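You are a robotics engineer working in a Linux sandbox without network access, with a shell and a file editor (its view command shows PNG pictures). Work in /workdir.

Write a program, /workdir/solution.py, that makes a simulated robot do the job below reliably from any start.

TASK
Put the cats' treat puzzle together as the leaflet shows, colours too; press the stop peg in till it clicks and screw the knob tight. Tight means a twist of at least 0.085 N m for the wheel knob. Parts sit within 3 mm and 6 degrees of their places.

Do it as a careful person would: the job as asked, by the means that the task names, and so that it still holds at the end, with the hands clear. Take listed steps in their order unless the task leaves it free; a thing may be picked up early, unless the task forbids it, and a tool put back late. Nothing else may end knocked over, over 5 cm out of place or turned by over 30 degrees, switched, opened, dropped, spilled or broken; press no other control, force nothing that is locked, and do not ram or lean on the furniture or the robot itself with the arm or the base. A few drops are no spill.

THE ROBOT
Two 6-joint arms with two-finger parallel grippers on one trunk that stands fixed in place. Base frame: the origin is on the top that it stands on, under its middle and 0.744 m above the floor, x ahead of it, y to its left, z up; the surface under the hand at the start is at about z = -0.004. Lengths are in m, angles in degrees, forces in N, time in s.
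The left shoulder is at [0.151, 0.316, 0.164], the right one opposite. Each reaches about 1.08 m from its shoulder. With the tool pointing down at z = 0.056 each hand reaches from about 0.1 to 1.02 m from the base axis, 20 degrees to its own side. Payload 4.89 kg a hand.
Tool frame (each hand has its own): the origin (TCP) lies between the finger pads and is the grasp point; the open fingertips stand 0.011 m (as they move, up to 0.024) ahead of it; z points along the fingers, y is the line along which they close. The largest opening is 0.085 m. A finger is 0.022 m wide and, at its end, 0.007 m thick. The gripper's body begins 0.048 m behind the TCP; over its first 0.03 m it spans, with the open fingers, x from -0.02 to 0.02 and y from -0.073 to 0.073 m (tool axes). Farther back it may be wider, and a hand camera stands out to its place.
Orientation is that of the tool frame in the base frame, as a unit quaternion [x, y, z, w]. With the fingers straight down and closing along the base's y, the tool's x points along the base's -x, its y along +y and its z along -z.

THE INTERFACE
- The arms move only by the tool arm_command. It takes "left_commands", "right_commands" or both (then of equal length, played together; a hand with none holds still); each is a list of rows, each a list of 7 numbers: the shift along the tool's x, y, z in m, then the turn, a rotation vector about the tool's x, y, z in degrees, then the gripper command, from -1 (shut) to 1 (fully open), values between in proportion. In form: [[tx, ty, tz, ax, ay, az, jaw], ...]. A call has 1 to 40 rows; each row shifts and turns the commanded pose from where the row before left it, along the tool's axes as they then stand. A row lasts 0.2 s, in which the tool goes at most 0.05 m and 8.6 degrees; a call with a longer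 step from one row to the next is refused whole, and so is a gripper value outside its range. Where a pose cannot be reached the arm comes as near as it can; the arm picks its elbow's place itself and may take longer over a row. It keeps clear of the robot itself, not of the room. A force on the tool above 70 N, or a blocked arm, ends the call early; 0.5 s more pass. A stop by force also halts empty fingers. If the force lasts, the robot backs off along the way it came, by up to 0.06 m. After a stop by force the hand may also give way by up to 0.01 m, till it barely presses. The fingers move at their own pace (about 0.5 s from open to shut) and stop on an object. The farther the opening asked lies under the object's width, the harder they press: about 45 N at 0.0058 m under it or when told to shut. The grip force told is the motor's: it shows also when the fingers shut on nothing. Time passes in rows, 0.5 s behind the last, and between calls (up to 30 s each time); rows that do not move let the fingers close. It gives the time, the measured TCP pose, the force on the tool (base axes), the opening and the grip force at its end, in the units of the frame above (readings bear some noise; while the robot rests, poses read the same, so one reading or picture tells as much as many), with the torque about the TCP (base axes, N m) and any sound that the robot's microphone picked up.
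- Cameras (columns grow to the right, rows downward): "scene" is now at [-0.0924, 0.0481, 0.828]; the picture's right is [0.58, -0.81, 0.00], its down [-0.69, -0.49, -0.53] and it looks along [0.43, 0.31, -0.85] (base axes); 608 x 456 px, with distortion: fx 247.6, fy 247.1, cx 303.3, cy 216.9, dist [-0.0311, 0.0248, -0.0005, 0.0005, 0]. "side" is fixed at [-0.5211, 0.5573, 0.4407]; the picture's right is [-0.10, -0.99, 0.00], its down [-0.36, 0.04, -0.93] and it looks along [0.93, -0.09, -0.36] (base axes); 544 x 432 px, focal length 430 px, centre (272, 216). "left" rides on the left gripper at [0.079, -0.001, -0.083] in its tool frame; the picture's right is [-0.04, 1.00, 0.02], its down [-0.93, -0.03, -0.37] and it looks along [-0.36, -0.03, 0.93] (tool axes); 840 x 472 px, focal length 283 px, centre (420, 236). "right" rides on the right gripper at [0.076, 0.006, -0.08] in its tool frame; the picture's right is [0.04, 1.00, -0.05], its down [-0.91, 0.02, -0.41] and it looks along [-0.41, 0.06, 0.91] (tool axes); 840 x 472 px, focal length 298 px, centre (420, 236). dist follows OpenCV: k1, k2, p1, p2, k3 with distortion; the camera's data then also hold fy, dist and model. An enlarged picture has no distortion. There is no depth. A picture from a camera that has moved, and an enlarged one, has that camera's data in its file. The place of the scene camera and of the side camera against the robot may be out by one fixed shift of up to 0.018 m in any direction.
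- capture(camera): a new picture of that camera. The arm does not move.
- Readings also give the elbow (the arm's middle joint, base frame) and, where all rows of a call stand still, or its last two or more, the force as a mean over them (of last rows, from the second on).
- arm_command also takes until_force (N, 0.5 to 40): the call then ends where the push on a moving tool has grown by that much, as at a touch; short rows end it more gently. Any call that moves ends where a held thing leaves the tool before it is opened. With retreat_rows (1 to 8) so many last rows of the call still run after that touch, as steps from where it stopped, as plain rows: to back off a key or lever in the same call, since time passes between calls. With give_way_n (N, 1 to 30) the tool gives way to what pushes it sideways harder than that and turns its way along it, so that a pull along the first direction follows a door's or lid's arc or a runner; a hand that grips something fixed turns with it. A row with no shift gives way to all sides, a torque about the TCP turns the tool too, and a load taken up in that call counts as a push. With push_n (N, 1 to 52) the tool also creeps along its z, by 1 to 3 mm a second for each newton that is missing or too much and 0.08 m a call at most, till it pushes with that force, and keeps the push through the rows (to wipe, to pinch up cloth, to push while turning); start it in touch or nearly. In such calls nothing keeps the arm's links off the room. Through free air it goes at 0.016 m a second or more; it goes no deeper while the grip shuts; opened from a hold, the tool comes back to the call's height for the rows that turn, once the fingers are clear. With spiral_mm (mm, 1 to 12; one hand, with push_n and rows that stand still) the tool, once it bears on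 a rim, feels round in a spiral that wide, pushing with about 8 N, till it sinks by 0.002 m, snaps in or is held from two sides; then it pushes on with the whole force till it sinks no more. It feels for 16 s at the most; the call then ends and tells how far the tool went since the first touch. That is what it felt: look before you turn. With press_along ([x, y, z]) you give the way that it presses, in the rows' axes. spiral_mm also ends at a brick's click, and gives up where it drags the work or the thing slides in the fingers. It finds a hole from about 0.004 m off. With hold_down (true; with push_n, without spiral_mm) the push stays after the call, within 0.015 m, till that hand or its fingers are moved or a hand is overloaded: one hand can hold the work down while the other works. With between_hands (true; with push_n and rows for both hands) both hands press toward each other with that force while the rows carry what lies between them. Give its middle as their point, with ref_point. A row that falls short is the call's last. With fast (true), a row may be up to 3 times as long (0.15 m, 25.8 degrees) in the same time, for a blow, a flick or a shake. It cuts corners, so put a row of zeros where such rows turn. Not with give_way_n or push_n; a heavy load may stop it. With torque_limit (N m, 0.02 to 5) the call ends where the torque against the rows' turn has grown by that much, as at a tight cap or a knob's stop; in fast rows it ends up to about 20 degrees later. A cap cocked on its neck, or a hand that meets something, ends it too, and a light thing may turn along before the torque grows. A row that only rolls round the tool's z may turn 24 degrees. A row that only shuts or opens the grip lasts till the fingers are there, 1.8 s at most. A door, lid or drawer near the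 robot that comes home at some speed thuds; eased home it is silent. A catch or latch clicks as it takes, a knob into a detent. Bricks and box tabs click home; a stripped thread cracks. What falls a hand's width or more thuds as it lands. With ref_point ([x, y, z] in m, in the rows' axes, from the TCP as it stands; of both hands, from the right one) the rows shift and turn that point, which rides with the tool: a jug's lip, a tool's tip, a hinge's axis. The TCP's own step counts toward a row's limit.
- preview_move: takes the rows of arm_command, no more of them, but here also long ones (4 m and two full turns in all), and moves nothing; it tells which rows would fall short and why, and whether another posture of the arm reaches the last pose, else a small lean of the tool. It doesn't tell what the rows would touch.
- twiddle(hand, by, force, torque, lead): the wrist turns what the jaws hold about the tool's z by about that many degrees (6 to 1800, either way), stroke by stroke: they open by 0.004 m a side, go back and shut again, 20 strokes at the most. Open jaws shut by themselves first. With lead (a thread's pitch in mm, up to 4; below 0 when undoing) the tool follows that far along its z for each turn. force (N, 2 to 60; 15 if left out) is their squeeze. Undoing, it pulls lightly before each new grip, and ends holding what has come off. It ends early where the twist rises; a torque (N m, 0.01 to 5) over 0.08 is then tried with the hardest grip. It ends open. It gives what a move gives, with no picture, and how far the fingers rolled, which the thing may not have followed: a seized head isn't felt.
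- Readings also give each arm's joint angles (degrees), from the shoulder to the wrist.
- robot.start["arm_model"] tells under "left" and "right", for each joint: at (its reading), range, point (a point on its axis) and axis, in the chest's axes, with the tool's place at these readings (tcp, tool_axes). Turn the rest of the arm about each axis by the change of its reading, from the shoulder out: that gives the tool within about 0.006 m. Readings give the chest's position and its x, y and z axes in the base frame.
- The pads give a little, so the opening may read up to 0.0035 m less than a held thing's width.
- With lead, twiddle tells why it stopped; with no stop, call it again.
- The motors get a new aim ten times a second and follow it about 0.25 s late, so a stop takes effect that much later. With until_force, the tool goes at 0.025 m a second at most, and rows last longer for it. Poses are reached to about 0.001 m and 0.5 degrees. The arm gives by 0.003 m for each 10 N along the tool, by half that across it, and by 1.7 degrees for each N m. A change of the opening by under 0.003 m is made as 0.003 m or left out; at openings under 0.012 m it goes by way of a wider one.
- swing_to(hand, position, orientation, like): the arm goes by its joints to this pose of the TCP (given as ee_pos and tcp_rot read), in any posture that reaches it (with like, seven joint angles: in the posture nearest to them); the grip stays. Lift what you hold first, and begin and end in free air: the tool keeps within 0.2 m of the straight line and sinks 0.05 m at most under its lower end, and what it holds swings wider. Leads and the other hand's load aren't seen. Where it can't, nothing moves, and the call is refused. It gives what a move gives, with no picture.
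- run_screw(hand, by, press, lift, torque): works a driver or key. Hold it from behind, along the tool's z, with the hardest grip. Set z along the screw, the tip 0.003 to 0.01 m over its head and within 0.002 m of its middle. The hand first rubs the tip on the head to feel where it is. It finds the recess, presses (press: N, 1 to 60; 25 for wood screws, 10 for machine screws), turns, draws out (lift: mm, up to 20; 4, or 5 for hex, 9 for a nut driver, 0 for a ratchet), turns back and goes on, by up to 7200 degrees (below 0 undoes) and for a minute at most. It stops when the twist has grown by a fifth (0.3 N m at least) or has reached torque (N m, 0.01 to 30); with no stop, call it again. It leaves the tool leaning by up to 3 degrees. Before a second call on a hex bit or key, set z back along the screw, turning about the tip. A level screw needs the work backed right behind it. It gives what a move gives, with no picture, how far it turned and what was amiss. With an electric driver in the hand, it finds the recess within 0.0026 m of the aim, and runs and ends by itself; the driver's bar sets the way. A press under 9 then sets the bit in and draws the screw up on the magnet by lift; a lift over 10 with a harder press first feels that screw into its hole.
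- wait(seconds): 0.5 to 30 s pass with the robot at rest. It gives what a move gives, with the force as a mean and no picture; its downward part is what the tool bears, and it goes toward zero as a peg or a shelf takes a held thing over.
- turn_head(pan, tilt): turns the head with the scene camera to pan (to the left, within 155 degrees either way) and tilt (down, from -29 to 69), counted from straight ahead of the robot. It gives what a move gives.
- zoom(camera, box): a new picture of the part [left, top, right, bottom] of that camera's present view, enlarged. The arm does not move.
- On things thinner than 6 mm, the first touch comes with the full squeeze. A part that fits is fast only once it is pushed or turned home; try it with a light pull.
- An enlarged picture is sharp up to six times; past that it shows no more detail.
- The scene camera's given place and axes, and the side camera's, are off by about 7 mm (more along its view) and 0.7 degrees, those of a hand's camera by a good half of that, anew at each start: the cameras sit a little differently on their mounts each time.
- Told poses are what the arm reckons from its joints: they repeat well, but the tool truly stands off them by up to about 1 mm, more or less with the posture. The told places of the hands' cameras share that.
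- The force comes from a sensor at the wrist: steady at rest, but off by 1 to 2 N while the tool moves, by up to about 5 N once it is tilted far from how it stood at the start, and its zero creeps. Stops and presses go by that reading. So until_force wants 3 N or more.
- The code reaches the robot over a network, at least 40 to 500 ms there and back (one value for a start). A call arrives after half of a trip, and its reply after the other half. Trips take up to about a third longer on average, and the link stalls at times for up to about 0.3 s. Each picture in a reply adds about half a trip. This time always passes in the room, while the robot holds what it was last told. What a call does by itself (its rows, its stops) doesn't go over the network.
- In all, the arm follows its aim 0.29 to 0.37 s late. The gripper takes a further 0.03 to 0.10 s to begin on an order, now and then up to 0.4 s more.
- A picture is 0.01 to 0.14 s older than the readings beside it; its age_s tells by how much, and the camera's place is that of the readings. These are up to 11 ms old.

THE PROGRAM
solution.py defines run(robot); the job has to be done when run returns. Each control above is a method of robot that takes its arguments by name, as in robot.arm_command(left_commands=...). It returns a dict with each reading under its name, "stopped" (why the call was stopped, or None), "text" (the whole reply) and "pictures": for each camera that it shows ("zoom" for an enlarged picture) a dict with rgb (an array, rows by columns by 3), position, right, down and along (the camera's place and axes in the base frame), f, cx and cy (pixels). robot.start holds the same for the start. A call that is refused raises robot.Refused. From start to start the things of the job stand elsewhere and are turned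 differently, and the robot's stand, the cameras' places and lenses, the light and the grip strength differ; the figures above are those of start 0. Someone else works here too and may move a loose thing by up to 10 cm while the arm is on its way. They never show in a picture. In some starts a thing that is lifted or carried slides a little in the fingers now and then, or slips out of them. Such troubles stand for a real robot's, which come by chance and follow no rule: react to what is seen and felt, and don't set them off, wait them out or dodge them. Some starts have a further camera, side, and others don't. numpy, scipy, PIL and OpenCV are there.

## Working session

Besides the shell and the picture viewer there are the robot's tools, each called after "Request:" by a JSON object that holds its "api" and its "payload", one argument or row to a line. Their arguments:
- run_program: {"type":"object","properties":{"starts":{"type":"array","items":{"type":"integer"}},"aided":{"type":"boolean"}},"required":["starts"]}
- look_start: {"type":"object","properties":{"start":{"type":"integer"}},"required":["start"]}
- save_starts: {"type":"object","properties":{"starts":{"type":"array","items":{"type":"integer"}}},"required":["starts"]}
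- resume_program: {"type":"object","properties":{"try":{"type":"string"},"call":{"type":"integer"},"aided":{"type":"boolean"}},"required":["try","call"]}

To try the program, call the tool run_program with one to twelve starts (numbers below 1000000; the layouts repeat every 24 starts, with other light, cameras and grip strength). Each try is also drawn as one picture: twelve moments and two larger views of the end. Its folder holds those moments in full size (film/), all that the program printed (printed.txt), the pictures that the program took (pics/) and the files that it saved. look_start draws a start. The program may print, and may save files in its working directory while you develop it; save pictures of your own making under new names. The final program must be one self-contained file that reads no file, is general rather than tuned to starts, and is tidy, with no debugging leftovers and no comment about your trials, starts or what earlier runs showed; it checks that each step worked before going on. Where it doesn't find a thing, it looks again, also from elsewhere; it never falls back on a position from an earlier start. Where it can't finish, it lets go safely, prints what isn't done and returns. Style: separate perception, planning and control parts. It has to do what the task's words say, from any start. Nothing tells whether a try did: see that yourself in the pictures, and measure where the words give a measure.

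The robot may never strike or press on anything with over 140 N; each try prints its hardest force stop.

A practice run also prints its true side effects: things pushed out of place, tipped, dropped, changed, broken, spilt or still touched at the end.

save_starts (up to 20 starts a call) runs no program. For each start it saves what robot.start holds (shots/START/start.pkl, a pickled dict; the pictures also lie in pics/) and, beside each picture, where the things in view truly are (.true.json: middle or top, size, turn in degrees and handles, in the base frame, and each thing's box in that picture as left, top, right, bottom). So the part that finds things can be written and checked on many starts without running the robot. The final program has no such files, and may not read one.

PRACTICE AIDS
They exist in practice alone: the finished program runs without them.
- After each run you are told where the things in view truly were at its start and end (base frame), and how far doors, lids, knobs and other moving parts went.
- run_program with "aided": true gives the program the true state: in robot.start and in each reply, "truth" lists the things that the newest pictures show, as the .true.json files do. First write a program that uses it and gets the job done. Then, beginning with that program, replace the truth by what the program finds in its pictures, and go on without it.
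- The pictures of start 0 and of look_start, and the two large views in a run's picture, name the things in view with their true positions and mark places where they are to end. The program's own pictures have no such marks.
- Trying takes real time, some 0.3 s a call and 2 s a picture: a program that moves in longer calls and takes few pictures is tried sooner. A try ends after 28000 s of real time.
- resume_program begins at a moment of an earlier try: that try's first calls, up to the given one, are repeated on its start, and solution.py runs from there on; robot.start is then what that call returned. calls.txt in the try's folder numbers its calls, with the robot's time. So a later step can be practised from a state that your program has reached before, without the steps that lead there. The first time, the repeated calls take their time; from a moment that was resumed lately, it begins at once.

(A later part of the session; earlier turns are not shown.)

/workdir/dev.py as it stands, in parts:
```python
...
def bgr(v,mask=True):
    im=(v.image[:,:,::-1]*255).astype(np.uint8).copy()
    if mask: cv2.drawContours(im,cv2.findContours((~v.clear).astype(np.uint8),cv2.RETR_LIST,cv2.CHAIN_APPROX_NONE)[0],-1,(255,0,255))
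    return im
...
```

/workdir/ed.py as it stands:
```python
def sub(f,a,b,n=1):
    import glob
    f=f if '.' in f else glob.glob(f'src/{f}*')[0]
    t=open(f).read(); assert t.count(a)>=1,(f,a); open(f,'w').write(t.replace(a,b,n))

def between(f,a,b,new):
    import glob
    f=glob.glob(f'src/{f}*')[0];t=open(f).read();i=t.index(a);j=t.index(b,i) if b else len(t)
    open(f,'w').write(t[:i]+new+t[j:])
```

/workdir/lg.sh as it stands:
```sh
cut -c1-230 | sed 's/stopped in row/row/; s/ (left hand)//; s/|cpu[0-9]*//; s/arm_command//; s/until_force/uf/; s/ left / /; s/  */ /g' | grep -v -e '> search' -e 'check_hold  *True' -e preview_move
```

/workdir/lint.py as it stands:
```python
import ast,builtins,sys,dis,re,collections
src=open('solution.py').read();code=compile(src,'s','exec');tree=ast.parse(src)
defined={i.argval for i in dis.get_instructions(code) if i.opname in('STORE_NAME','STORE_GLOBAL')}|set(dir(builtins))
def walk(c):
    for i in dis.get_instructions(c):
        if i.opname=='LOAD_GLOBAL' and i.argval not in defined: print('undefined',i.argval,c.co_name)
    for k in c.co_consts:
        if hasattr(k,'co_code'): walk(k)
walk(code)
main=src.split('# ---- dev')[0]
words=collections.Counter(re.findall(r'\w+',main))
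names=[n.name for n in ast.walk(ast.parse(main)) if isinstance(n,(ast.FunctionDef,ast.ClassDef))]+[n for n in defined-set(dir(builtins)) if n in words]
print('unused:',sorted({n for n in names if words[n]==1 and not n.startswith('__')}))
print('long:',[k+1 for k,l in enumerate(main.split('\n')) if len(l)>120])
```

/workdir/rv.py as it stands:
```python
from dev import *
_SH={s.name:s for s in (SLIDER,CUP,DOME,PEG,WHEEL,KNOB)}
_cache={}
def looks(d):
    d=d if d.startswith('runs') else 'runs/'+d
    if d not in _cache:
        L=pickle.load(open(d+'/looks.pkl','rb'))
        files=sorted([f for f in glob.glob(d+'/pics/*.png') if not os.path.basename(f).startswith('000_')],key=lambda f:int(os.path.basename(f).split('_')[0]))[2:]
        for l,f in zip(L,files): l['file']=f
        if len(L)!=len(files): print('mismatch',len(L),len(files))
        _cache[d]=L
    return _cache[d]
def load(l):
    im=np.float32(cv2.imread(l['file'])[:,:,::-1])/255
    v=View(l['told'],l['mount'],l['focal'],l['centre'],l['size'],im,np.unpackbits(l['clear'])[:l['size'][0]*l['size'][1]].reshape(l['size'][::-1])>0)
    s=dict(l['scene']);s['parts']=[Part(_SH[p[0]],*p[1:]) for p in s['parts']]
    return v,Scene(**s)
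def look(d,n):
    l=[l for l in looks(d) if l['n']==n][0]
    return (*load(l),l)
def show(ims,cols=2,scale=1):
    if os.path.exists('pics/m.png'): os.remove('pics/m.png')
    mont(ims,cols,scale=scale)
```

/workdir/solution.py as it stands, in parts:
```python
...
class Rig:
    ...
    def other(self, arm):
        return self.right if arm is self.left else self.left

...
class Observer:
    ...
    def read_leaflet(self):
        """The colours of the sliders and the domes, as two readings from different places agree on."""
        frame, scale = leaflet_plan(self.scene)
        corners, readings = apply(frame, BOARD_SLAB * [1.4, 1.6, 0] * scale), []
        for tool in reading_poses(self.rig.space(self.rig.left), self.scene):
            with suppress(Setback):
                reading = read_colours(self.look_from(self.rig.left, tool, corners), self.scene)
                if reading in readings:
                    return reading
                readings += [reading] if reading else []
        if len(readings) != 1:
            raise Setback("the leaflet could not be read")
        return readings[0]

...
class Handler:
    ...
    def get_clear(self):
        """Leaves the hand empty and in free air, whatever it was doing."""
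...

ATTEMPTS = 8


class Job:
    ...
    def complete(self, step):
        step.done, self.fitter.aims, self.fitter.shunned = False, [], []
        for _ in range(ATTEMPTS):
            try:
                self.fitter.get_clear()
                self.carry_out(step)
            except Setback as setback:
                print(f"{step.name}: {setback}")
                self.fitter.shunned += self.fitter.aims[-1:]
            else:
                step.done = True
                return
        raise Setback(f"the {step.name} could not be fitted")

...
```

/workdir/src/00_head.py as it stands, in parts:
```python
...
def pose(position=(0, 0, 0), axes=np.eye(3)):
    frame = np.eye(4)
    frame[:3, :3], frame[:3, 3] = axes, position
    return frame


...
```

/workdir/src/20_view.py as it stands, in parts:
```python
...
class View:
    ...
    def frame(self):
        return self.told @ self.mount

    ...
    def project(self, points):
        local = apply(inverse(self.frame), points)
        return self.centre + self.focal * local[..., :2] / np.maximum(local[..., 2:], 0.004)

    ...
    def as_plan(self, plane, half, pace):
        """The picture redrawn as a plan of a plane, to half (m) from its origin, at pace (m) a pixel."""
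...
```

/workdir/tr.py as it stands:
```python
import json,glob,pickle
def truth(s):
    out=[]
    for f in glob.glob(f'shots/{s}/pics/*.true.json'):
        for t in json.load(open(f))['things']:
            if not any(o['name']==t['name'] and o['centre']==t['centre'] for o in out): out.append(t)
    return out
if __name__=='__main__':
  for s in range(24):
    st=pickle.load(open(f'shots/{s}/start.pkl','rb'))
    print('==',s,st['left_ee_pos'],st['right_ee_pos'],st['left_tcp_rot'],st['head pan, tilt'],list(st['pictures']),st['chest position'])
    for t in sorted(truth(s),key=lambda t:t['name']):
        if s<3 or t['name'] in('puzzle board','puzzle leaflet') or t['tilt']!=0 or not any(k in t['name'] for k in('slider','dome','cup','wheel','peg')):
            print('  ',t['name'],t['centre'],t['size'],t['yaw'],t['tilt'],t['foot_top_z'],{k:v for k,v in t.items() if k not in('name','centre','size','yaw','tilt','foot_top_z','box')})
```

```bash
cd /workdir && python3 - <<'E'
from ed import *
sub('80','''ATTEMPTS = 8
''','''ATTEMPTS = 8
MISHAPS = (Setback, ValueError, IndexError, RuntimeError, cv2.error)    # also those of a picture that defies fitting
''')
sub('80','''            except Setback as setback:
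                print(f"{step.name}: {setback}")''','''            except MISHAPS as mishap:
                print(f"{step.name}: {mishap}")''')
sub('80','''        with suppress(Setback):
            self.fitter.get_clear()
        for arm in (self.fitter.arm, self.rig.other(self.fitter.arm)):
            with suppress(Setback):''','''        with suppress(*MISHAPS):
            self.fitter.get_clear()
        for arm in (self.fitter.arm, self.rig.other(self.fitter.arm)):
            with suppress(*MISHAPS):''')
sub('80','''    except Setback as setback:
        print(f"Stopped: {setback}.")''','''    except MISHAPS as mishap:
        print(f"Stopped: {mishap}.")''')
E
cat > build.py <<'E'
import glob,sys
txt=''.join(open(f).read() for f in sorted(glob.glob('src/*.py')))
if len(sys.argv)==1: txt=''.join(l for l in txt.splitlines(True) if '# DEV' not in l)
for f in sys.argv[1:]: txt+='\n\n'+open(f).read()
open('solution.py','w').write(txt.rstrip()+'\n')
compile(txt,'solution.py','exec')
E
python3 build.py x_log.py && python3 lint.py; cat dev.py | head -20
```

```text
unused: ['run']
long: []
import glob,pickle,json,sys
for _f in sorted(glob.glob('/workdir/src/*.py')): exec(compile(open(_f).read(),_f,'exec'))
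exec(open('/workdir/aid.py').read())
from tr import truth
np.set_printoptions(precision=3,suppress=True,linewidth=160)
def start(s): return pickle.load(open(f'/workdir/shots/{s}/start.pkl','rb'))
import ut,os
from mont import mont
class FakeLink:
    def __init__(s,st): s.readings=dict(st);s.pic=None
    def call(s,name,camera=None,box=None): return {'pictures':{camera:s.pic,'zoom':s.pic}}
def dataset(d):
    """views of an x_data run: returns (true scene, camera, [(tag, view, readings)])"""
    meta=pickle.load(open(d+'/meta.pkl','rb'))
    files=[f[:-4] for f in sorted(glob.glob(d+'/pics/*.png')) if '000_' not in os.path.basename(f)]
    link=FakeLink(start(0));L=Arm(link,'left');R=Arm(link,'right');out=[];things={}
    for (tag,rd),f in zip(meta,files):
        if tag=='skip': continue
        link.readings.update(rd);link.pic=ut.load(f)
        for t in rd['truth']: things[t['name'],tuple(t['centre'])]=t
```

Request:
{"api": "run_program", "payload": {
  "starts": [48,49,50,51,52,53,54,55,56,57,58,59]
}}

```text
start 48: the program ran to its end; ended at 871 s after 540 calls; force stops 0; side effects: none; picture: runs/032_start48/film.png
truly, at the start (base frame, m): puzzle board middle [0.391, 0.407, 0.024], turned -124.0 degrees; blue slider middle [0.18, 0.08, 0.014], turned -177.0 degrees; treat cup middle [0.265, 0.048, 0.011], turned -135.0 degrees; blue dome middle [0.41, 0.684, 0.014], turned -142.0 degrees; yellow slider middle [0.087, 0.276, 0.014], turned -127.0 degrees; treat cup middle [0.668, 0.463, 0.011], turned -104.0 degrees; yellow dome middle [0.698, 0.601, 0.014], turned -134.0 degrees; red slider middle [0.208, 0.256, 0.014], turned -126.0 degrees; treat cup middle [0.452, 0.752, 0.011], turned -126.0 degrees; red dome middle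 [0.69, 0.766, 0.014], turned -118.0 degrees; treat wheel middle [0.306, 0.181, 0.005], turned -123.0 degrees; stop peg middle [0.516, 0.569, 0.011], turned -106.0 degrees; wheel knob middle [0.044, 0.181, 0.005], turned 173.0 degrees; puzzle leaflet middle [0.56, 0.138, 0.123], turned -141.0 degrees
truly, at the end (base frame, m): puzzle board middle [0.39, 0.406, 0.024], turned -124.0 degrees; blue slider middle [0.403, 0.518, 0.041], turned -123.0 degrees; treat cup middle [0.455, 0.419, 0.026], turned -77.0 degrees; blue dome middle [0.455, 0.419, 0.053], turned -177.0 degrees; yellow slider middle [0.373, 0.474, 0.041], turned -124.0 degrees; treat cup middle [0.414, 0.359, 0.026], turned -93.0 degrees; yellow dome middle [0.413, 0.359, 0.053], turned -154.0 degrees; red slider middle [0.342, 0.431, 0.041], turned -125.0 degrees; treat cup middle [0.496, 0.48, 0.026], turned -161.0 degrees; red dome middle [0.496, 0.479, 0.053], turned -137.0 degrees; treat wheel middle [0.368, 0.291, 0.032], turned -124.0 degrees; stop peg middle [0.31, 0.382, 0.026], turned -87.0 degrees; wheel knob middle [0.369, 0.291, 0.051], turned -92.0 degrees; puzzle leaflet middle [0.56, 0.138, 0.123], turned -141.0 degrees
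black knob: the board does not stay put
The puzzle is together.

start 49: the program ran to its end; ended at 768 s after 487 calls; force stops 0; side effects: none; picture: runs/032_start49/film.png
truly, at the start (base frame, m): puzzle board middle [0.458, 0.379, 0.023], turned -132.0 degrees; yellow slider middle [0.589, 0.58, 0.013], turned 30.0 degrees; treat cup middle [0.682, 0.596, 0.011], turned -87.0 degrees; yellow dome middle [0.696, 0.691, 0.013], turned -131.0 degrees; blue slider middle [0.482, 0.618, 0.013], turned -58.0 degrees; treat cup middle [0.111, 0.202, 0.011], turned -177.0 degrees; blue dome middle [0.213, 0.225, 0.013], turned -150.0 degrees; red slider middle [0.094, 0.287, 0.013], turned -169.0 degrees; treat cup middle [0.542, 0.714, 0.011], turned -94.0 degrees; red dome middle [0.722, 0.502, 0.013], turned -108.0 degrees; treat wheel middle [0.295, 0.158, 0.004], turned -149.0 degrees; stop peg middle [0.184, 0.136, 0.011], turned -119.0 degrees; wheel knob middle [0.114, 0.062, 0.004], turned -132.0 degrees; puzzle leaflet middle [0.702, 0.188, 0.127], turned -126.0 degrees
truly, at the end (base frame, m): puzzle board middle [0.458, 0.378, 0.023], turned -132.0 degrees; yellow slider middle [0.486, 0.487, 0.04], turned 46.0 degrees; treat cup middle [0.574, 0.436, 0.025], turned -102.0 degrees; yellow dome middle [0.524, 0.381, 0.052], turned -143.0 degrees; blue slider middle [0.451, 0.448, 0.04], turned -131.0 degrees; treat cup middle [0.475, 0.327, 0.025], turned -114.0 degrees; blue dome middle [0.476, 0.326, 0.052], turned -88.0 degrees; red slider middle [0.415, 0.408, 0.04], turned -132.0 degrees; treat cup middle [0.525, 0.381, 0.025], turned -121.0 degrees; red dome middle [0.574, 0.435, 0.052], turned -61.0 degrees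; treat wheel middle [0.421, 0.267, 0.032], turned -132.0 degrees; stop peg middle [0.376, 0.365, 0.026], turned -31.0 degrees; wheel knob middle [0.421, 0.267, 0.051], turned 176.0 degrees
blue dome: the blue dome is not where it was
The puzzle is together.

start 50: the program ran to its end; ended at 785 s after 474 calls; force stops 0; side effects: none; picture: runs/032_start50/film.png
truly, at the start (base frame, m): puzzle board middle [0.42, 0.414, 0.022], turned -129.0 degrees; blue slider middle [0.212, 0.456, 0.011], turned -179.0 degrees; treat cup middle [0.644, 0.579, 0.009], turned -177.0 degrees; blue dome middle [0.626, 0.515, 0.012], turned -111.0 degrees; yellow slider middle [0.045, 0.182, 0.011], turned 172.0 degrees; treat cup middle [0.457, 0.713, 0.009], turned -108.0 degrees; yellow dome middle [0.383, 0.645, 0.012], turned -118.0 degrees; red slider middle [0.161, 0.351, 0.011], turned -158.0 degrees; treat cup middle [0.536, 0.634, 0.009], turned -132.0 degrees; red dome middle [0.722, 0.641, 0.012], turned -113.0 degrees; treat wheel middle [0.287, 0.166, 0.003], turned -81.0 degrees; stop peg middle [0.204, 0.067, 0.009], turned -147.0 degrees; wheel knob middle [0.02, 0.109, 0.003], turned -159.0 degrees; puzzle leaflet middle [0.72, 0.299, 0.118], turned -123.0 degrees
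truly, at the end (base frame, m): puzzle board middle [0.418, 0.414, 0.022], turned -130.0 degrees; blue slider middle [0.442, 0.524, 0.039], turned -131.0 degrees; treat cup middle [0.532, 0.476, 0.024], turned 174.0 degrees; blue dome middle [0.484, 0.42, 0.051], turned -121.0 degrees; yellow slider middle [0.408, 0.484, 0.039], turned -131.0 degrees; treat cup middle [0.438, 0.364, 0.024], turned -158.0 degrees; yellow dome middle [0.437, 0.364, 0.051], turned -173.0 degrees; red slider middle [0.374, 0.442, 0.039], turned -129.0 degrees; treat cup middle [0.485, 0.42, 0.024], turned -157.0 degrees; red dome middle [0.531, 0.476, 0.051], turned -123.0 degrees; treat wheel middle [0.386, 0.301, 0.03], turned -130.0 degrees; stop peg middle [0.336, 0.398, 0.024], turned -42.0 degrees; wheel knob middle [0.386, 0.302, 0.049], turned 50.0 degrees
steel cup: the left hand was stopped: stopped in row 8 (left hand): the force on the tool changed by as much as was asked; the commanded pose now lies on the row's line, as far along as the tool got
steel cup: the steel cup is not where it was
The puzzle is together.

start 51: the program ran to its end; ended at 849 s after 489 calls; force stops 0; side effects: none; picture: runs/032_start51/film.png
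truly, at the start (base frame, m): puzzle board middle [0.359, 0.333, 0.025], turned -127.0 degrees; blue slider middle [0.36, 0.662, 0.015], turned 146.0 degrees; treat cup middle [0.585, 0.653, 0.013], turned -159.0 degrees; blue dome middle [0.194, 0.123, 0.015], turned -120.0 degrees; yellow slider middle [0.026, 0.194, 0.015], turned -148.0 degrees; treat cup middle [0.567, 0.465, 0.013], turned -127.0 degrees; yellow dome middle [0.308, 0.571, 0.015], turned -145.0 degrees; red slider middle [0.167, 0.211, 0.015], turned -32.0 degrees; treat cup middle [0.517, 0.671, 0.013], turned -125.0 degrees; red dome middle [0.427, 0.609, 0.015], turned -137.0 degrees; treat wheel middle [0.277, 0.119, 0.007], turned -138.0 degrees; stop peg middle [0.111, 0.16, 0.013], turned -165.0 degrees; wheel knob middle [0.066, 0.068, 0.006], turned -87.0 degrees; puzzle leaflet middle [0.571, 0.122, 0.132], turned -139.0 degrees
truly, at the end (base frame, m): puzzle board middle [0.358, 0.332, 0.025], turned -126.0 degrees; blue slider middle [0.375, 0.443, 0.042], turned 52.0 degrees; treat cup middle [0.38, 0.283, 0.027], turned 166.0 degrees; blue dome middle [0.423, 0.341, 0.054], turned -66.0 degrees; yellow slider middle [0.343, 0.399, 0.042], turned -127.0 degrees; treat cup middle [0.466, 0.4, 0.027], turned -119.0 degrees; yellow dome middle [0.38, 0.283, 0.054], turned 150.0 degrees; red slider middle [0.312, 0.357, 0.042], turned 55.0 degrees; treat cup middle [0.423, 0.341, 0.027], turned -159.0 degrees; red dome middle [0.466, 0.4, 0.054], turned -159.0 degrees; treat wheel middle [0.333, 0.218, 0.034], turned -127.0 degrees; stop peg middle [0.277, 0.311, 0.029], turned -62.0 degrees; wheel knob middle [0.332, 0.218, 0.053], turned 56.0 degrees; puzzle leaflet middle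 [0.571, 0.122, 0.132], turned -139.0 degrees
The puzzle is together.

start 52: the program ran to its end; ended at 883 s after 530 calls; force stops 0; side effects: none; picture: runs/032_start52/film.png
truly, at the start (base frame, m): puzzle board middle [0.39, 0.313, 0.02], turned -126.0 degrees; blue slider middle [0.436, 0.684, 0.011], turned -75.0 degrees; treat cup middle [0.38, 0.532, 0.009], turned -107.0 degrees; blue dome middle [0.608, 0.474, 0.012], turned -106.0 degrees; yellow slider middle [0.149, 0.027, 0.011], turned -134.0 degrees; treat cup middle [0.177, 0.299, 0.009], turned -113.0 degrees; yellow dome middle [0.581, 0.623, 0.012], turned -117.0 degrees; red slider middle [0.18, 0.142, 0.011], turned -29.0 degrees; treat cup middle [0.48, 0.767, 0.009], turned -151.0 degrees; red dome middle [0.586, 0.771, 0.012], turned -132.0 degrees; treat wheel middle [0.29, 0.138, 0.004], turned -142.0 degrees; stop peg middle [0.107, 0.171, 0.009], turned -96.0 degrees; wheel knob middle [0.014, 0.168, 0.003], turned -156.0 degrees; puzzle leaflet middle [0.699, 0.24, 0.133], turned -118.0 degrees
truly, at the end (base frame, m): puzzle board middle [0.388, 0.313, 0.02], turned -127.0 degrees; blue slider middle [0.403, 0.413, 0.036], turned -126.0 degrees; treat cup middle [0.448, 0.322, 0.022], turned -145.0 degrees; blue dome middle [0.447, 0.322, 0.046], turned -113.0 degrees; yellow slider middle [0.374, 0.374, 0.036], turned 52.0 degrees; treat cup middle [0.407, 0.269, 0.022], turned -164.0 degrees; yellow dome middle [0.407, 0.269, 0.046], turned -155.0 degrees; red slider middle [0.346, 0.337, 0.036], turned 53.0 degrees; treat cup middle [0.487, 0.374, 0.022], turned 157.0 degrees; red dome middle [0.486, 0.374, 0.046], turned -168.0 degrees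; treat wheel middle [0.364, 0.211, 0.028], turned -127.0 degrees; stop peg middle [0.315, 0.295, 0.023], turned 6.0 degrees; wheel knob middle [0.364, 0.211, 0.045], turned -55.0 degrees
The puzzle is together.

start 53: the program ran to its end; ended at 993 s after 522 calls; force stops 1, the hardest at 82 N; side effects: none; picture: runs/032_start53/film.png
truly, at the start (base frame, m): puzzle board middle [0.298, 0.266, 0.02], turned -133.0 degrees; red slider middle [0.416, 0.44, 0.011], turned 172.0 degrees; treat cup middle [0.229, 0.38, 0.009], turned -93.0 degrees; red dome middle [0.614, 0.485, 0.011], turned -141.0 degrees; yellow slider middle [-0.097, 0.132, 0.011], turned 177.0 degrees; treat cup middle [0.375, 0.525, 0.009], turned -129.0 degrees; yellow dome middle [0.464, 0.55, 0.011], turned -86.0 degrees; blue slider middle [0.136, 0.008, 0.011], turned 88.0 degrees; treat cup middle [0.107, 0.268, 0.009], turned -151.0 degrees; blue dome middle [0.538, 0.383, 0.011], turned -95.0 degrees; treat wheel middle [0.228, -0.031, 0.003], turned -133.0 degrees; stop peg middle [0.031, 0.081, 0.009], turned -150.0 degrees; wheel knob middle [0.009, -0.103, 0.003], turned -134.0 degrees; puzzle leaflet middle [0.538, 0.136, 0.121], turned -138.0 degrees
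truly, at the end (base frame, m): puzzle board middle [0.296, 0.264, 0.02], turned -133.0 degrees; red slider middle [0.323, 0.362, 0.035], turned 47.0 degrees; treat cup middle [0.356, 0.267, 0.022], turned -46.0 degrees; red dome middle [0.355, 0.266, 0.046], turned -153.0 degrees; yellow slider middle [0.29, 0.326, 0.035], turned -131.0 degrees; treat cup middle [0.4, 0.314, 0.022], turned -172.0 degrees; yellow dome middle [0.311, 0.219, 0.046], turned -131.0 degrees; blue slider middle [0.258, 0.292, 0.035], turned -132.0 degrees; treat cup middle [0.311, 0.218, 0.022], turned -105.0 degrees; blue dome middle [0.4, 0.315, 0.046], turned -109.0 degrees; treat wheel middle [0.261, 0.166, 0.028], turned -133.0 degrees; stop peg middle [0.223, 0.254, 0.023], turned 41.0 degrees; wheel knob middle [0.262, 0.166, 0.045], turned -16.0 degrees; puzzle leaflet middle [0.538, 0.136, 0.121], turned -138.0 degrees
The puzzle is together.

start 54: the program ran to its end; ended at 857 s after 498 calls; force stops 0; side effects: none; picture: runs/032_start54/film.png
truly, at the start (base frame, m): puzzle board middle [0.359, 0.313, 0.023], turned -122.0 degrees; blue slider middle [0.18, 0.18, 0.014], turned -119.0 degrees; treat cup middle [0.426, 0.616, 0.012], turned -170.0 degrees; blue dome middle [0.545, 0.488, 0.014], turned -138.0 degrees; yellow slider middle [0.07, 0.097, 0.014], turned -140.0 degrees; treat cup middle [0.572, 0.792, 0.012], turned -130.0 degrees; yellow dome middle [0.276, 0.58, 0.014], turned -154.0 degrees; red slider middle [0.054, 0.233, 0.014], turned -100.0 degrees; treat cup middle [0.525, 0.601, 0.012], turned -155.0 degrees; red dome middle [0.478, 0.55, 0.014], turned -114.0 degrees; treat wheel middle [0.254, 0.103, 0.006],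 turned -121.0 degrees; stop peg middle [0.091, 0.181, 0.012], turned -157.0 degrees; wheel knob middle [0.185, 0.064, 0.005], turned -105.0 degrees; puzzle leaflet middle [0.587, 0.154, 0.13], turned -128.0 degrees
truly, at the end (base frame, m): puzzle board middle [0.357, 0.313, 0.023], turned -123.0 degrees; blue slider middle [0.367, 0.42, 0.04], turned -121.0 degrees; treat cup middle [0.456, 0.385, 0.026], turned 156.0 degrees; blue dome middle [0.419, 0.326, 0.051], turned -156.0 degrees; yellow slider middle [0.339, 0.377, 0.04], turned -124.0 degrees; treat cup middle [0.381, 0.269, 0.026], turned -177.0 degrees; yellow dome middle [0.38, 0.269, 0.051], turned 144.0 degrees; red slider middle [0.312, 0.336, 0.04], turned 56.0 degrees; treat cup middle [0.419, 0.326, 0.026], turned 178.0 degrees; red dome middle [0.456, 0.385, 0.051], turned -134.0 degrees; treat wheel middle [0.34, 0.204, 0.032], turned -123.0 degrees; stop peg middle [0.282, 0.289, 0.026], turned 171.0 degrees; wheel knob middle [0.34, 0.204, 0.05], turned 81.0 degrees; puzzle leaflet middle [0.587, 0.154, 0.13], turned -128.0 degrees
red dome: the red dome is not where it was
The puzzle is together.

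start 55: the program ran to its end; ended at 1049 s after 497 calls; force stops 0; side effects: none; picture: runs/032_start55/film.png
truly, at the start (base frame, m): puzzle board middle [0.252, 0.257, 0.024], turned -126.0 degrees; blue slider middle [0.519, 0.53, 0.015], turned 44.0 degrees; treat cup middle [-0.025, 0.108, 0.013], turned -100.0 degrees; blue dome middle [0.349, 0.423, 0.015], turned -126.0 degrees; yellow slider middle [0.297, 0.554, 0.015], turned 16.0 degrees; treat cup middle [0.031, -0.121, 0.013], turned -159.0 degrees; yellow dome middle [0.478, 0.391, 0.015], turned -140.0 degrees; red slider middle [0.404, 0.486, 0.015], turned 5.0 degrees; treat cup middle [0.095, 0.067, 0.013], turned -105.0 degrees; treat wheel middle [0.156, -0.043, 0.007], turned -124.0 degrees; stop peg middle [-0.095, -0.022, 0.013], turned -156.0 degrees; wheel knob middle [0.045, -0.21, 0.007], turned -106.0 degrees; puzzle leaflet middle [0.457, -0.026, 0.142], turned -141.0 degrees
truly, at the end (base frame, m): puzzle board middle [0.25, 0.256, 0.024], turned -127.0 degrees; blue slider middle [0.265, 0.358, 0.04], turned 51.0 degrees; treat cup middle [0.35, 0.318, 0.026], turned -47.0 degrees; blue dome middle [0.31, 0.265, 0.051], turned -162.0 degrees; yellow slider middle [0.235, 0.319, 0.04], turned -127.0 degrees; treat cup middle [0.27, 0.211, 0.026], turned -152.0 degrees; yellow dome middle [0.27, 0.211, 0.051], turned -177.0 degrees; red slider middle [0.207, 0.279, 0.04], turned -127.0 degrees; treat cup middle [0.31, 0.265, 0.026], turned -22.0 degrees; red dome middle [0.349, 0.319, 0.051], turned 173.0 degrees; treat wheel middle [0.226, 0.151, 0.032], turned -127.0 degrees; stop peg middle [0.176, 0.237, 0.027], turned -82.0 degrees;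 wheel knob middle [0.226, 0.152, 0.049], turned -119.0 degrees
The puzzle is together.

start 56: the program ran to its end; ended at 534 s after 344 calls; force stops 0; side effects: none; picture: runs/032_start56/film.png
truly, at the start (base frame, m): puzzle board middle [0.405, 0.387, 0.02], turned -129.0 degrees; red slider middle [0.4, 0.681, 0.009], turned 19.0 degrees; treat cup middle [0.299, 0.571, 0.007], turned -143.0 degrees; red dome middle [0.576, 0.848, 0.01], turned -89.0 degrees; yellow slider middle [0.11, 0.304, 0.009], turned -158.0 degrees; treat cup middle [0.146, 0.203, 0.007], turned -79.0 degrees; yellow dome middle [0.592, 0.654, 0.01], turned -129.0 degrees; blue slider middle [0.254, 0.215, 0.009], turned -132.0 degrees; treat cup middle [0.518, 0.676, 0.007], turned -136.0 degrees; blue dome middle [0.543, 0.595, 0.01], turned -124.0 degrees; treat wheel middle [0.326, 0.161, 0.001], turned -135.0 degrees; stop peg middle [0.187, 0.161, 0.007], turned -119.0 degrees; wheel knob middle [0.088, 0.055, 0.0], turned -136.0 degrees; puzzle leaflet middle [0.579, 0.181, 0.127], turned -130.0 degrees
truly, at the end (base frame, m): puzzle board middle [0.405, 0.387, 0.02], turned -129.0 degrees; red slider middle [0.428, 0.5, 0.037], turned 49.0 degrees; treat cup middle [0.472, 0.394, 0.022], turned 178.0 degrees; red dome middle [0.576, 0.848, 0.01], turned -89.0 degrees; yellow slider middle [0.393, 0.457, 0.037], turned -128.0 degrees; treat cup middle [0.521, 0.452, 0.022], turned 2.0 degrees; yellow dome middle [0.592, 0.654, 0.01], turned -129.0 degrees; blue slider middle [0.359, 0.416, 0.037], turned -128.0 degrees; treat cup middle [0.518, 0.676, 0.007], turned -136.0 degrees; blue dome middle [0.543, 0.595, 0.01], turned -124.0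 degrees; treat wheel middle [0.326, 0.161, 0.001], turned -135.0 degrees; stop peg middle [0.322, 0.37, 0.022], turned -28.0 degrees; wheel knob middle [0.088, 0.055, 0.0], turned -136.0 degrees; puzzle leaflet middle [0.579, 0.181, 0.127], turned -130.0 degrees
blue slider: the blue slider is not where it was
steel cup: the steel cup cannot be taken
steel cup: the steel cup cannot be taken
steel cup: the steel cup cannot be taken
steel cup: the steel cup cannot be taken
steel cup: the steel cup cannot be taken
steel cup: the steel cup cannot be taken
steel cup: the steel cup cannot be taken
steel cup: the steel cup cannot be taken
steel cup: the steel cup cannot be taken
Stopped: the steel cup could not be fitted.
Not done: steel cup, blue dome, red dome, yellow dome, green wheel, black knob.

start 57: the program ran to its end; ended at 965 s after 461 calls; force stops 0; side effects: none; picture: runs/032_start57/film.png
truly, at the start (base frame, m): puzzle board middle [0.466, 0.305, 0.023], turned -115.0 degrees; blue slider middle [0.554, 0.691, 0.014], turned 93.0 degrees; treat cup middle [0.609, 0.477, 0.012], turned -152.0 degrees; blue dome middle [0.101, 0.108, 0.014], turned -103.0 degrees; yellow slider middle [0.603, 0.636, 0.014], turned 41.0 degrees; treat cup middle [0.497, 0.608, 0.012], turned -179.0 degrees; yellow dome middle [0.427, 0.58, 0.014], turned -131.0 degrees; red slider middle [0.087, 0.26, 0.014], turned -146.0 degrees; treat cup middle [0.244, 0.174, 0.012], turned -161.0 degrees; red dome middle [0.645, 0.754, 0.014], turned -153.0 degrees; treat wheel middle [0.3, 0.123, 0.006], turned -171.0 degrees; stop peg middle [0.269, 0.036, 0.012], turned -155.0 degrees; wheel knob middle [0.171, 0.057, 0.005], turned -110.0 degrees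; puzzle leaflet middle [0.658, 0.146, 0.135], turned -131.0 degrees
truly, at the end (base frame, m): puzzle board middle [0.463, 0.305, 0.023], turned -116.0 degrees; blue slider middle [0.461, 0.41, 0.039], turned 67.0 degrees; treat cup middle [0.522, 0.324, 0.025], turned -163.0 degrees; blue dome middle [0.522, 0.324, 0.05], turned -23.0 degrees; yellow slider middle [0.438, 0.365, 0.039], turned 65.0 degrees; treat cup middle [0.492, 0.264, 0.025], turned 123.0 degrees; yellow dome middle [0.491, 0.264, 0.05], turned 173.0 degrees; red slider middle [0.417, 0.321, 0.039], turned -117.0 degrees; treat cup middle [0.552, 0.385, 0.025], turned -127.0 degrees; red dome middle [0.552, 0.385, 0.05], turned 166.0 degrees; treat wheel middle [0.459, 0.196, 0.031], turned -116.0 degrees; stop peg middle [0.393, 0.272, 0.026], turned -51.0 degrees; wheel knob middle [0.458, 0.196, 0.049], turned 100.0 degrees
The puzzle is together.

start 58: the program ran to its end; ended at 802 s after 513 calls; force stops 0; side effects: none; picture: runs/032_start58/film.png
truly, at the start (base frame, m): puzzle board middle [0.245, 0.055, 0.019], turned -90.0 degrees; red slider middle [0.048, -0.106, 0.01], turned -82.0 degrees; treat cup middle [0.268, 0.502, 0.008], turned -124.0 degrees; red dome middle [0.337, 0.256, 0.011], turned -136.0 degrees; blue slider middle [0.182, -0.189, 0.01], turned -79.0 degrees; treat cup middle [0.208, 0.307, 0.008], turned -101.0 degrees; blue dome middle [0.264, -0.183, 0.011], turned -72.0 degrees; yellow slider middle [0.105, 0.178, 0.01], turned -101.0 degrees; treat cup middle [0.211, 0.402, 0.008], turned -68.0 degrees; yellow dome middle [0.239, -0.252, 0.011], turned -132.0 degrees; treat wheel middle [0.35, -0.218, 0.003],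 turned -104.0 degrees; stop peg middle [0.364, 0.4, 0.008], turned -119.0 degrees; wheel knob middle [0.08, -0.292, 0.002], turned -92.0 degrees; puzzle leaflet middle [0.606, 0.056, 0.128], turned -90.0 degrees
truly, at the end (base frame, m): puzzle board middle [0.245, 0.055, 0.019], turned -90.0 degrees; red slider middle [0.197, 0.144, 0.035], turned -92.0 degrees; treat cup middle [0.287, 0.097, 0.022], turned 175.0 degrees; red dome middle [0.288, 0.097, 0.046], turned -167.0 degrees; blue slider middle [0.198, 0.096, 0.035], turned -89.0 degrees; treat cup middle [0.287, 0.031, 0.022], turned -103.0 degrees; blue dome middle [0.287, 0.031, 0.046], turned -56.0 degrees; yellow slider middle [0.197, 0.048, 0.035], turned -90.0 degrees; treat cup middle [0.288, 0.163, 0.022], turned -98.0 degrees; yellow dome middle [0.288, 0.162, 0.046], turned -102.0 degrees; treat wheel middle [0.288, -0.042, 0.027], turned -90.0 degrees; stop peg middle [0.198, -0.004, 0.022], turned 129.0 degrees; wheel knob middle [0.288, -0.042, 0.044], turned -58.0 degrees
The puzzle is together.

start 59: the program ran to its end; ended at 861 s after 500 calls; force stops 0; side effects: none; picture: runs/032_start59/film.png
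truly, at the start (base frame, m): puzzle board middle [0.413, 0.414, 0.023], turned -131.0 degrees; blue slider middle [0.2, 0.291, 0.013], turned -136.0 degrees; treat cup middle [0.334, 0.65, 0.011], turned -93.0 degrees; blue dome middle [0.655, 0.703, 0.013], turned -137.0 degrees; yellow slider middle [0.021, 0.224, 0.013], turned -150.0 degrees; treat cup middle [0.406, 0.763, 0.011], turned -125.0 degrees; yellow dome middle [0.486, 0.699, 0.013], turned -148.0 degrees; red slider middle [0.094, 0.303, 0.013], turned -124.0 degrees; treat cup middle [0.474, 0.798, 0.011], turned -141.0 degrees; red dome middle [0.612, 0.613, 0.013], turned -155.0 degrees; treat wheel middle [0.247, 0.159, 0.005], turned -152.0 degrees; stop peg middle [0.22, 0.237, 0.011], turned -108.0 degrees; wheel knob middle [0.058, 0.056, 0.004], turned -135.0 degrees; puzzle leaflet middle [0.652, 0.292, 0.134], turned -127.0 degrees
truly, at the end (base frame, m): puzzle board middle [0.411, 0.414, 0.023], turned -132.0 degrees; blue slider middle [0.438, 0.523, 0.04], turned -130.0 degrees; treat cup middle [0.528, 0.473, 0.026], turned -135.0 degrees; blue dome middle [0.478, 0.418, 0.053], turned -154.0 degrees; yellow slider middle [0.402, 0.484, 0.04], turned -130.0 degrees; treat cup middle [0.478, 0.418, 0.026], turned -166.0 degrees; yellow dome middle [0.429, 0.363, 0.053], turned -174.0 degrees; red slider middle [0.367, 0.444, 0.04], turned -133.0 degrees; treat cup middle [0.429, 0.363, 0.026], turned 177.0 degrees; red dome middle [0.527, 0.473, 0.053], turned -165.0 degrees; treat wheel middle [0.374, 0.302, 0.032], turned -133.0 degrees; stop peg middle [0.328, 0.401, 0.026], turned -25.0 degrees; wheel knob middle [0.374, 0.303, 0.051], turned -29.0 degrees; puzzle leaflet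 middle [0.652, 0.292, 0.134], turned -127.0 degrees
The puzzle is together.
```

```bash
cd /workdir && grep -n -m1 -B22 -A22 'cannot be taken' runs/032_start56/log.txt | sh lg.sh | head -60; echo; grep -n -i -B8 -A8 'above\|70 N' runs/032_start53/log.txt | sh lg.sh | head -40
```

```text
116-[252|418s] > take steel cup
117-[255|424s] approach steel cup tilt 15
118-[256|424s] inspect steel cup True sc 1.00
119-[259|428s] inspect steel cup True sc 0.88
120-[264|435s] > insert steel cup
121-[267|440s] in hand: expected sc 1.00 | fit sc 0.94 True
123-[268|440s] track_board steel cup True 
124-[271|443s] in hand: expected sc 1.00 | fit sc 0.97 True
126-[272|443s] track_board steel cup True 
127-[274|450s] {'uf': 4} [0.523, 0.4527, 0.0482] F [1.5, -0.4, 0.7] open 0.0488 ['row 18: FORCE']
128-[274|450s] lower short 0.9
129-[277|454s] track_board True 
130-[278|454s] inspect steel cup True sc 0.96
131-[278|454s] check_seat steel cup off [-0.53 0.6 0.41] 0.0
132-[278|454s] > complete steel cup
134-[278|454s] > take steel cup
135-[278|454s] approach steel cup None
136-[278|454s] > take steel cup
137-[278|454s] approach steel cup None
138:[278|454s] !! SETBACK the steel cup cannot be taken
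140-[282|458s] identify False yellow dome [0.58 0.64 0.02] sc 0.50
141-[283|458s] scan [0.47 0.59 0.28] missing ['red dome', 'yellow dome']
142-[283|458s] > take steel cup
143-[286|465s] approach steel cup tilt 0
144-[287|465s] inspect steel cup True sc 0.95
145-[290|469s] inspect steel cup True sc 0.82
146-[293|474s] > insert steel cup
147-[296|477s] in hand: expected sc 1.00 | fit sc 0.92 True
149-[297|477s] track_board steel cup True 
150-[300|480s] in hand: expected sc 1.00 | fit sc 0.85 True
152-[301|480s] track_board steel cup True 
153-[303|487s] {'uf': 4} [0.4724, 0.3942, 0.0473] F [-0.2, 0.3, 0.0] open 0.0492 ['row 18: FORCE']
154-[303|487s] lower short 1.1
155-[306|491s] track_board True 
156-[307|491s] inspect steel cup True sc 0.92
157-[307|491s] check_seat steel cup off [ 0.12 -0.59 0.49] 0.0
158-[307|491s] > complete steel cup
160-[307|491s] > take steel cup
```

```bash
cd /workdir && grep -n -B8 -A8 'SETBACK' runs/032_start50/log.txt | sh lg.sh | head -40; echo; grep -n -B22 -A14 'SETBACK' runs/032_start48/log.txt | sh lg.sh | head -50
```

```text
133-[272|373s] inspect steel cup True sc 0.91
134-[272|373s] check_seat steel cup off [-0.77 0.46 0.17] 0.0
135-[272|373s] > complete steel cup
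137-[272|373s] > take steel cup
138-[275|378s] approach steel cup tilt 0
139-[276|378s] inspect steel cup True sc 0.95
140-[278|382s] {'uf': 8} [0.4574, 0.7132, 0.0414] F [-1.0, 0.6, -0.6] open 0.064 ['row 8: FORCE']
141:[278|382s] !! SETBACK the hand was stopped: row 8: the force on the tool changed by as much as was asked; the commanded pose now lies on the row's line, as far along as the tool got
142-[279|383s] > take steel cup
143-[283|386s] approach steel cup tilt 0
144-[284|386s] inspect steel cup False sc 0.00
145:[284|386s] !! SETBACK the steel cup is not where it was
147-[288|392s] scan [0.39 0.72 0.28] missing []
148-[288|392s] > take steel cup
149-[291|399s] approach steel cup tilt 0
150-[292|399s] inspect steel cup True sc 0.95
151-[295|403s] inspect steel cup True sc 0.85
152-[298|408s] > insert steel cup
153-[301|412s] in hand: expected sc 1.00 | fit sc 0.97 True

236-[420|548s] approach black knob tilt 0
237-[421|548s] inspect black knob True sc 0.98
238-[424|552s] inspect black knob True sc 0.96
239-[427|556s] > insert black knob
240-[430|563s] in hand: expected sc 1.00 | fit sc 0.98 True
242-[431|563s] track_board black knob True 
243-[434|565s] in hand: expected sc 1.00 | fit sc 1.00 True
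245-[438|570s] track_board black knob False 
246-[441|572s] in hand: expected sc 1.00 | fit sc 0.98 True
248-[442|572s] track_board black knob True 
249-[445|574s] in hand: expected sc 1.00 | fit sc 0.98 True
251-[449|578s] track_board black knob False 
252-[452|580s] in hand: expected sc 1.00 | fit sc 0.97 True
254-[453|580s] track_board black knob True 
255-[456|582s] in hand: expected sc 1.00 | fit sc 0.97 True
257-[460|586s] track_board black knob False 
258:[460|586s] !! SETBACK the board does not stay put
259-[460|586s] > set_aside 
260-[463|589s] in hand: expected sc 1.00 | fit sc 1.00 True
262-[469|600s] {'uf': 3.0} [0.2853, 0.2316, 0.0237] F [0.8, -0.4, 0.1] open 0.0279 ['row 22: FORCE']
263-[472|603s] inspect black knob True sc 0.85
264-[472|603s] > take black knob
265-[475|608s] approach black knob tilt 0
266-[476|608s] inspect black knob True sc 0.87
267-[479|612s] inspect black knob True sc 0.80
268-[483|617s] > insert black knob
269-[486|623s] in hand: expected sc 1.00 | fit sc 0.98 True
271-[487|623s] track_board black knob True 
272-[490|625s] in hand: expected sc 1.00 | fit sc 1.00 True
```

```bash
cd /workdir && sed -n 160,200p runs/032_start56/log.txt | sh lg.sh; grep -n 'stopped\|heard' runs/032_start53/log.txt | grep -v FORCE | sh lg.sh | head; head -30 runs/032_start56/log.txt | sh lg.sh; python3 - <<E
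from rv import *
L=looks('032_start56')
for l in (L[-1],[l for l in L if l['n']==278][0]):
    print(l['n'],[(p[0],p[1],p[2][:3,3].round(3),round(p[3],2)) for p in l['scene']['parts'] if p[0]=='cup'])
print([(l['n'],l['by'][-2:]) for l in L if l['n']>307][:12])
E
```

```text
[307|491s] > take steel cup
[307|491s] approach steel cup None
[307|491s] > take steel cup
[307|491s] approach steel cup None
[307|491s] !! SETBACK the steel cup cannot be taken
[311|495s] identify False yellow dome [0.57 0.65 0.02] sc 0.46
[312|495s] scan [0.47 0.59 0.28] missing ['red dome', 'yellow dome']
[312|495s] > take steel cup
[312|495s] approach steel cup None
[312|495s] > take steel cup
[312|495s] approach steel cup None
[312|495s] !! SETBACK the steel cup cannot be taken
[316|500s] identify False yellow dome [0.58 0.64 0.02] sc 0.48
[317|500s] scan [0.47 0.59 0.28] missing ['red dome', 'yellow dome']
[317|500s] > take steel cup
[317|500s] approach steel cup None
[317|500s] > take steel cup
[317|500s] approach steel cup None
[317|500s] !! SETBACK the steel cup cannot be taken
[321|506s] identify False yellow dome [0.58 0.64 0.02] sc 0.49
[322|506s] scan [0.47 0.59 0.28] missing ['red dome', 'yellow dome']
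[322|506s] > take steel cup
[322|506s] approach steel cup None
[322|506s] > take steel cup
[322|506s] approach steel cup None
[322|506s] !! SETBACK the steel cup cannot be taken
[326|511s] identify False yellow dome [0.58 0.64 0.02] sc 0.49
[327|511s] scan [0.47 0.59 0.28] missing ['red dome', 'yellow dome']
[327|511s] > take steel cup
[327|511s] approach steel cup None
[327|511s] > take steel cup
[327|511s] approach steel cup None
[327|511s] !! SETBACK the steel cup cannot be taken
[331|516s] identify False yellow dome [0.58 0.64 0.02] sc 0.49
[332|516s] scan [0.47 0.59 0.28] missing ['red dome', 'yellow dome']
[332|516s] > take steel cup
119:[252|392s] {'push_n': 45} [0.2217, 0.2553, 0.0622] F [0.1, -1.3, 0.9] open 0.0 ['heard: snap', 'row 8: the force on the tool passed its limit at 82 N (the readings are from after
270:[496|949s] twiddle {'hand': 'left', 'by': 900, 'force': 2.5, 'torque': 0.02, 'lead': 1.0} [0.2629, 0.166, 0.0619] F [0.0, -0.6, 0.0] tq 0.01 open 0.0377 ['fingers rolled: 298.0', 'stopped: the twist at the wrist ro
271:[498|958s] {'torque_limit': 0.2} [0.2633, 0.165, 0.0628] F [-0.2, -1.8, -0.3] tq 0.18 open 0.0247 ['row 30: the torque grew by the amount asked']
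[2|0s] > get_bearings 
[38|62s] agreement [0.93 0.93 0.87 0.83 0.91 0.82 0.88 0.92 0.91 0.92]
[38|62s] calibrate True scale 1.0706 
[44|77s] read_leaflet (['red', 'yellow', 'blue'], ['blue', 'red', 'yellow'])
[51|85s] identify True blue slider [ 0.25 0.22 -0.01] sc 0.74
[57|85s] scan [0.28 0.29 0.28] missing ['red dome', 'yellow dome']
[61|104s] scan [0.5 0.44 0.28] missing ['red dome', 'yellow dome']
[65|108s] identify True red dome [-0.15 -0.02 -0.01] sc 0.62
[65|108s] scan [0.22 0.22 0.28] missing ['red dome', 'yellow dome']
[68|117s] scan [0.47 0.59 0.28] missing ['red dome', 'yellow dome']
[72|124s] identify False red dome [-0.13 -0.01 -0.01] sc 0.32
[72|124s] scan [-0.11 0.23 0.28] missing ['red dome', 'yellow dome']
[75|133s] scan [ 0.2 -0.1 0.18] missing ['red dome', 'yellow dome']
[78|139s] scan [0.5 0.44 0.28] missing ['red dome', 'yellow dome']
[81|144s] scan [ 0.37 -0.02 0.18] missing ['red dome', 'yellow dome']
[84|152s] scan [-0.27 0.12 0.28] missing ['red dome', 'yellow dome']
[87|160s] scan [ 0.2 -0.1 0.18] missing ['red dome', 'yellow dome']
[87|160s] > complete red slider
[87|160s] > take red slider
[90|168s] approach red slider tilt 0
[91|168s] inspect red slider True sc 0.99
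[94|172s] inspect red slider True sc 1.00
[97|177s] > insert red slider
[100|181s] in hand: expected sc 1.00 | fit sc 0.94 True
[101|181s] track_board red slider True 
[104|184s] in hand: expected sc 1.00 | fit sc 0.96 True
342 [('cup', 'steel', array([0.52 , 0.452, 0.006]), 1.0), ('cup', 'steel', array([0.472, 0.394, 0.006]), 1.0)]
278 [('cup', 'steel', array([0.52 , 0.452, 0.005]), 1.0), ('cup', 'steel', array([ 0.517,  0.677, -0.009]), np.float64(0.91)), ('cup', 'steel', array([ 0.297,  0.57 , -0.009]), np.float64(0.9))]
[(310, ['search', 'scan']), (311, ['examine', 'close_up']), (312, ['examine', 'close_up']), (315, ['search', 'scan']), (316, ['examine', 'close_up']), (317, ['examine', 'close_up']), (320, ['search', 'scan']), (321, ['examine', 'close_up']), (322, ['examine', 'close_up']), (325, ['search', 'scan']), (326, ['examine', 'close_up']), (327, ['examine', 'close_up'])]
```

View /workdir/runs/032_start56/film.png

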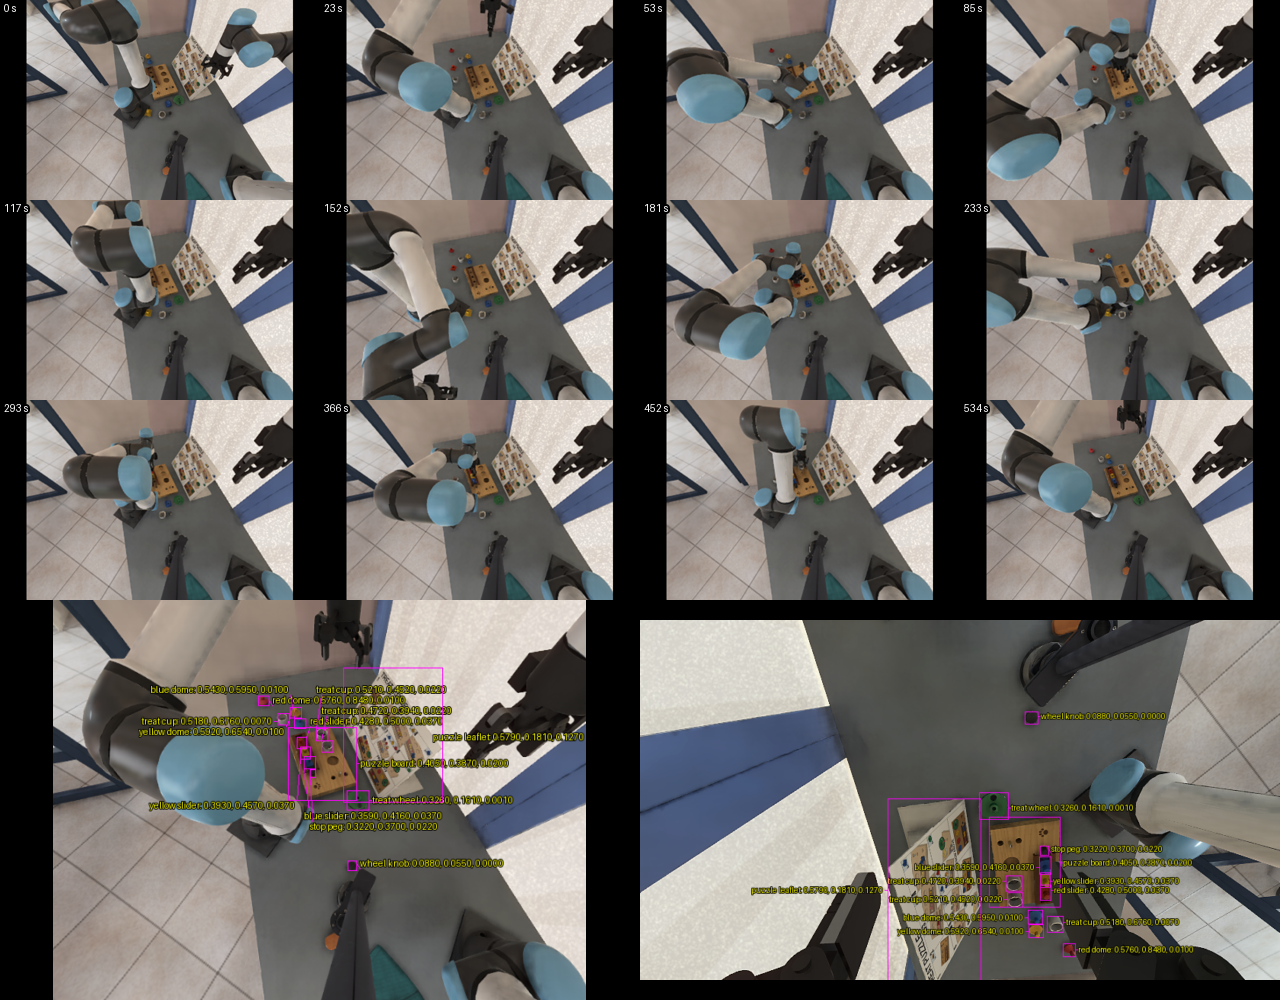

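```bash
cd /workdir && python3 - <<E
from rv import *
L=looks('032_start56')
print(L[-1]['scene']['edges'])
for d in ('026_start8','031_start44'):
    try: print(d,looks(glob.glob('runs/*_'+d.split('_')[1])[-1])[-1]['scene']['edges'])
    except Exception as e: print(e)
sc=load(L[-1])[1]
vs=[load(l)[0] for l in L[:3]]
ims=[]
for v in vs:
    v.mount=L[-1]['mount']
    im=bgr(v)
    for p,n in sc.edges:
        t=np.cross(n,Z)
        P=p+np.linspace(-1,1,200)[:,None]*t
        P=P[(P-v.position)@v.frame[:3,2]>0.05]
        for q in v.project(P): cv2.circle(im,tuple(np.clip(q,-999,9999).astype(int)),2,(0,255,0),-1)
    ims.append(im)
level=pose([*sc.board[:2,3],sc.table])
pl=[v.as_plan(level,0.9,0.005) for v in vs]
im=sum(p.image*p.clear[...,None] for p in pl)/np.maximum(sum(p.clear for p in pl),1)[...,None]
c=np.zeros_like(ims[0]);c[:361,:361]=(im[...,::-1]*255).astype(np.uint8)
show(ims+[c],2,0.9)
E
```

```text
[(array([ 0.614,  0.619, -0.01 ]), array([-0.669, -0.743, -0.   ])), (array([ 0.135,  0.629, -0.01 ]), array([ 0.743, -0.669, -0.   ])), (array([ 0.759,  0.067, -0.01 ]), array([-0.743,  0.669, -0.   ]))]
026_start8 [(array([ 0.842,  0.872, -0.009]), array([-0.669, -0.743, -0.   ])), (array([ 0.136,  0.63 , -0.009]), array([ 0.743, -0.669, -0.   ])), (array([ 0.76 ,  0.068, -0.009]), array([-0.743,  0.669, -0.   ]))]
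031_start44 [(array([ 0.608,  0.863, -0.007]), array([-0.515, -0.857, -0.   ])), (array([ 0.015,  0.453, -0.007]), array([ 0.857, -0.515, -0.   ])), (array([ 0.726,  0.025, -0.007]), array([-0.857,  0.515, -0.   ]))]
```

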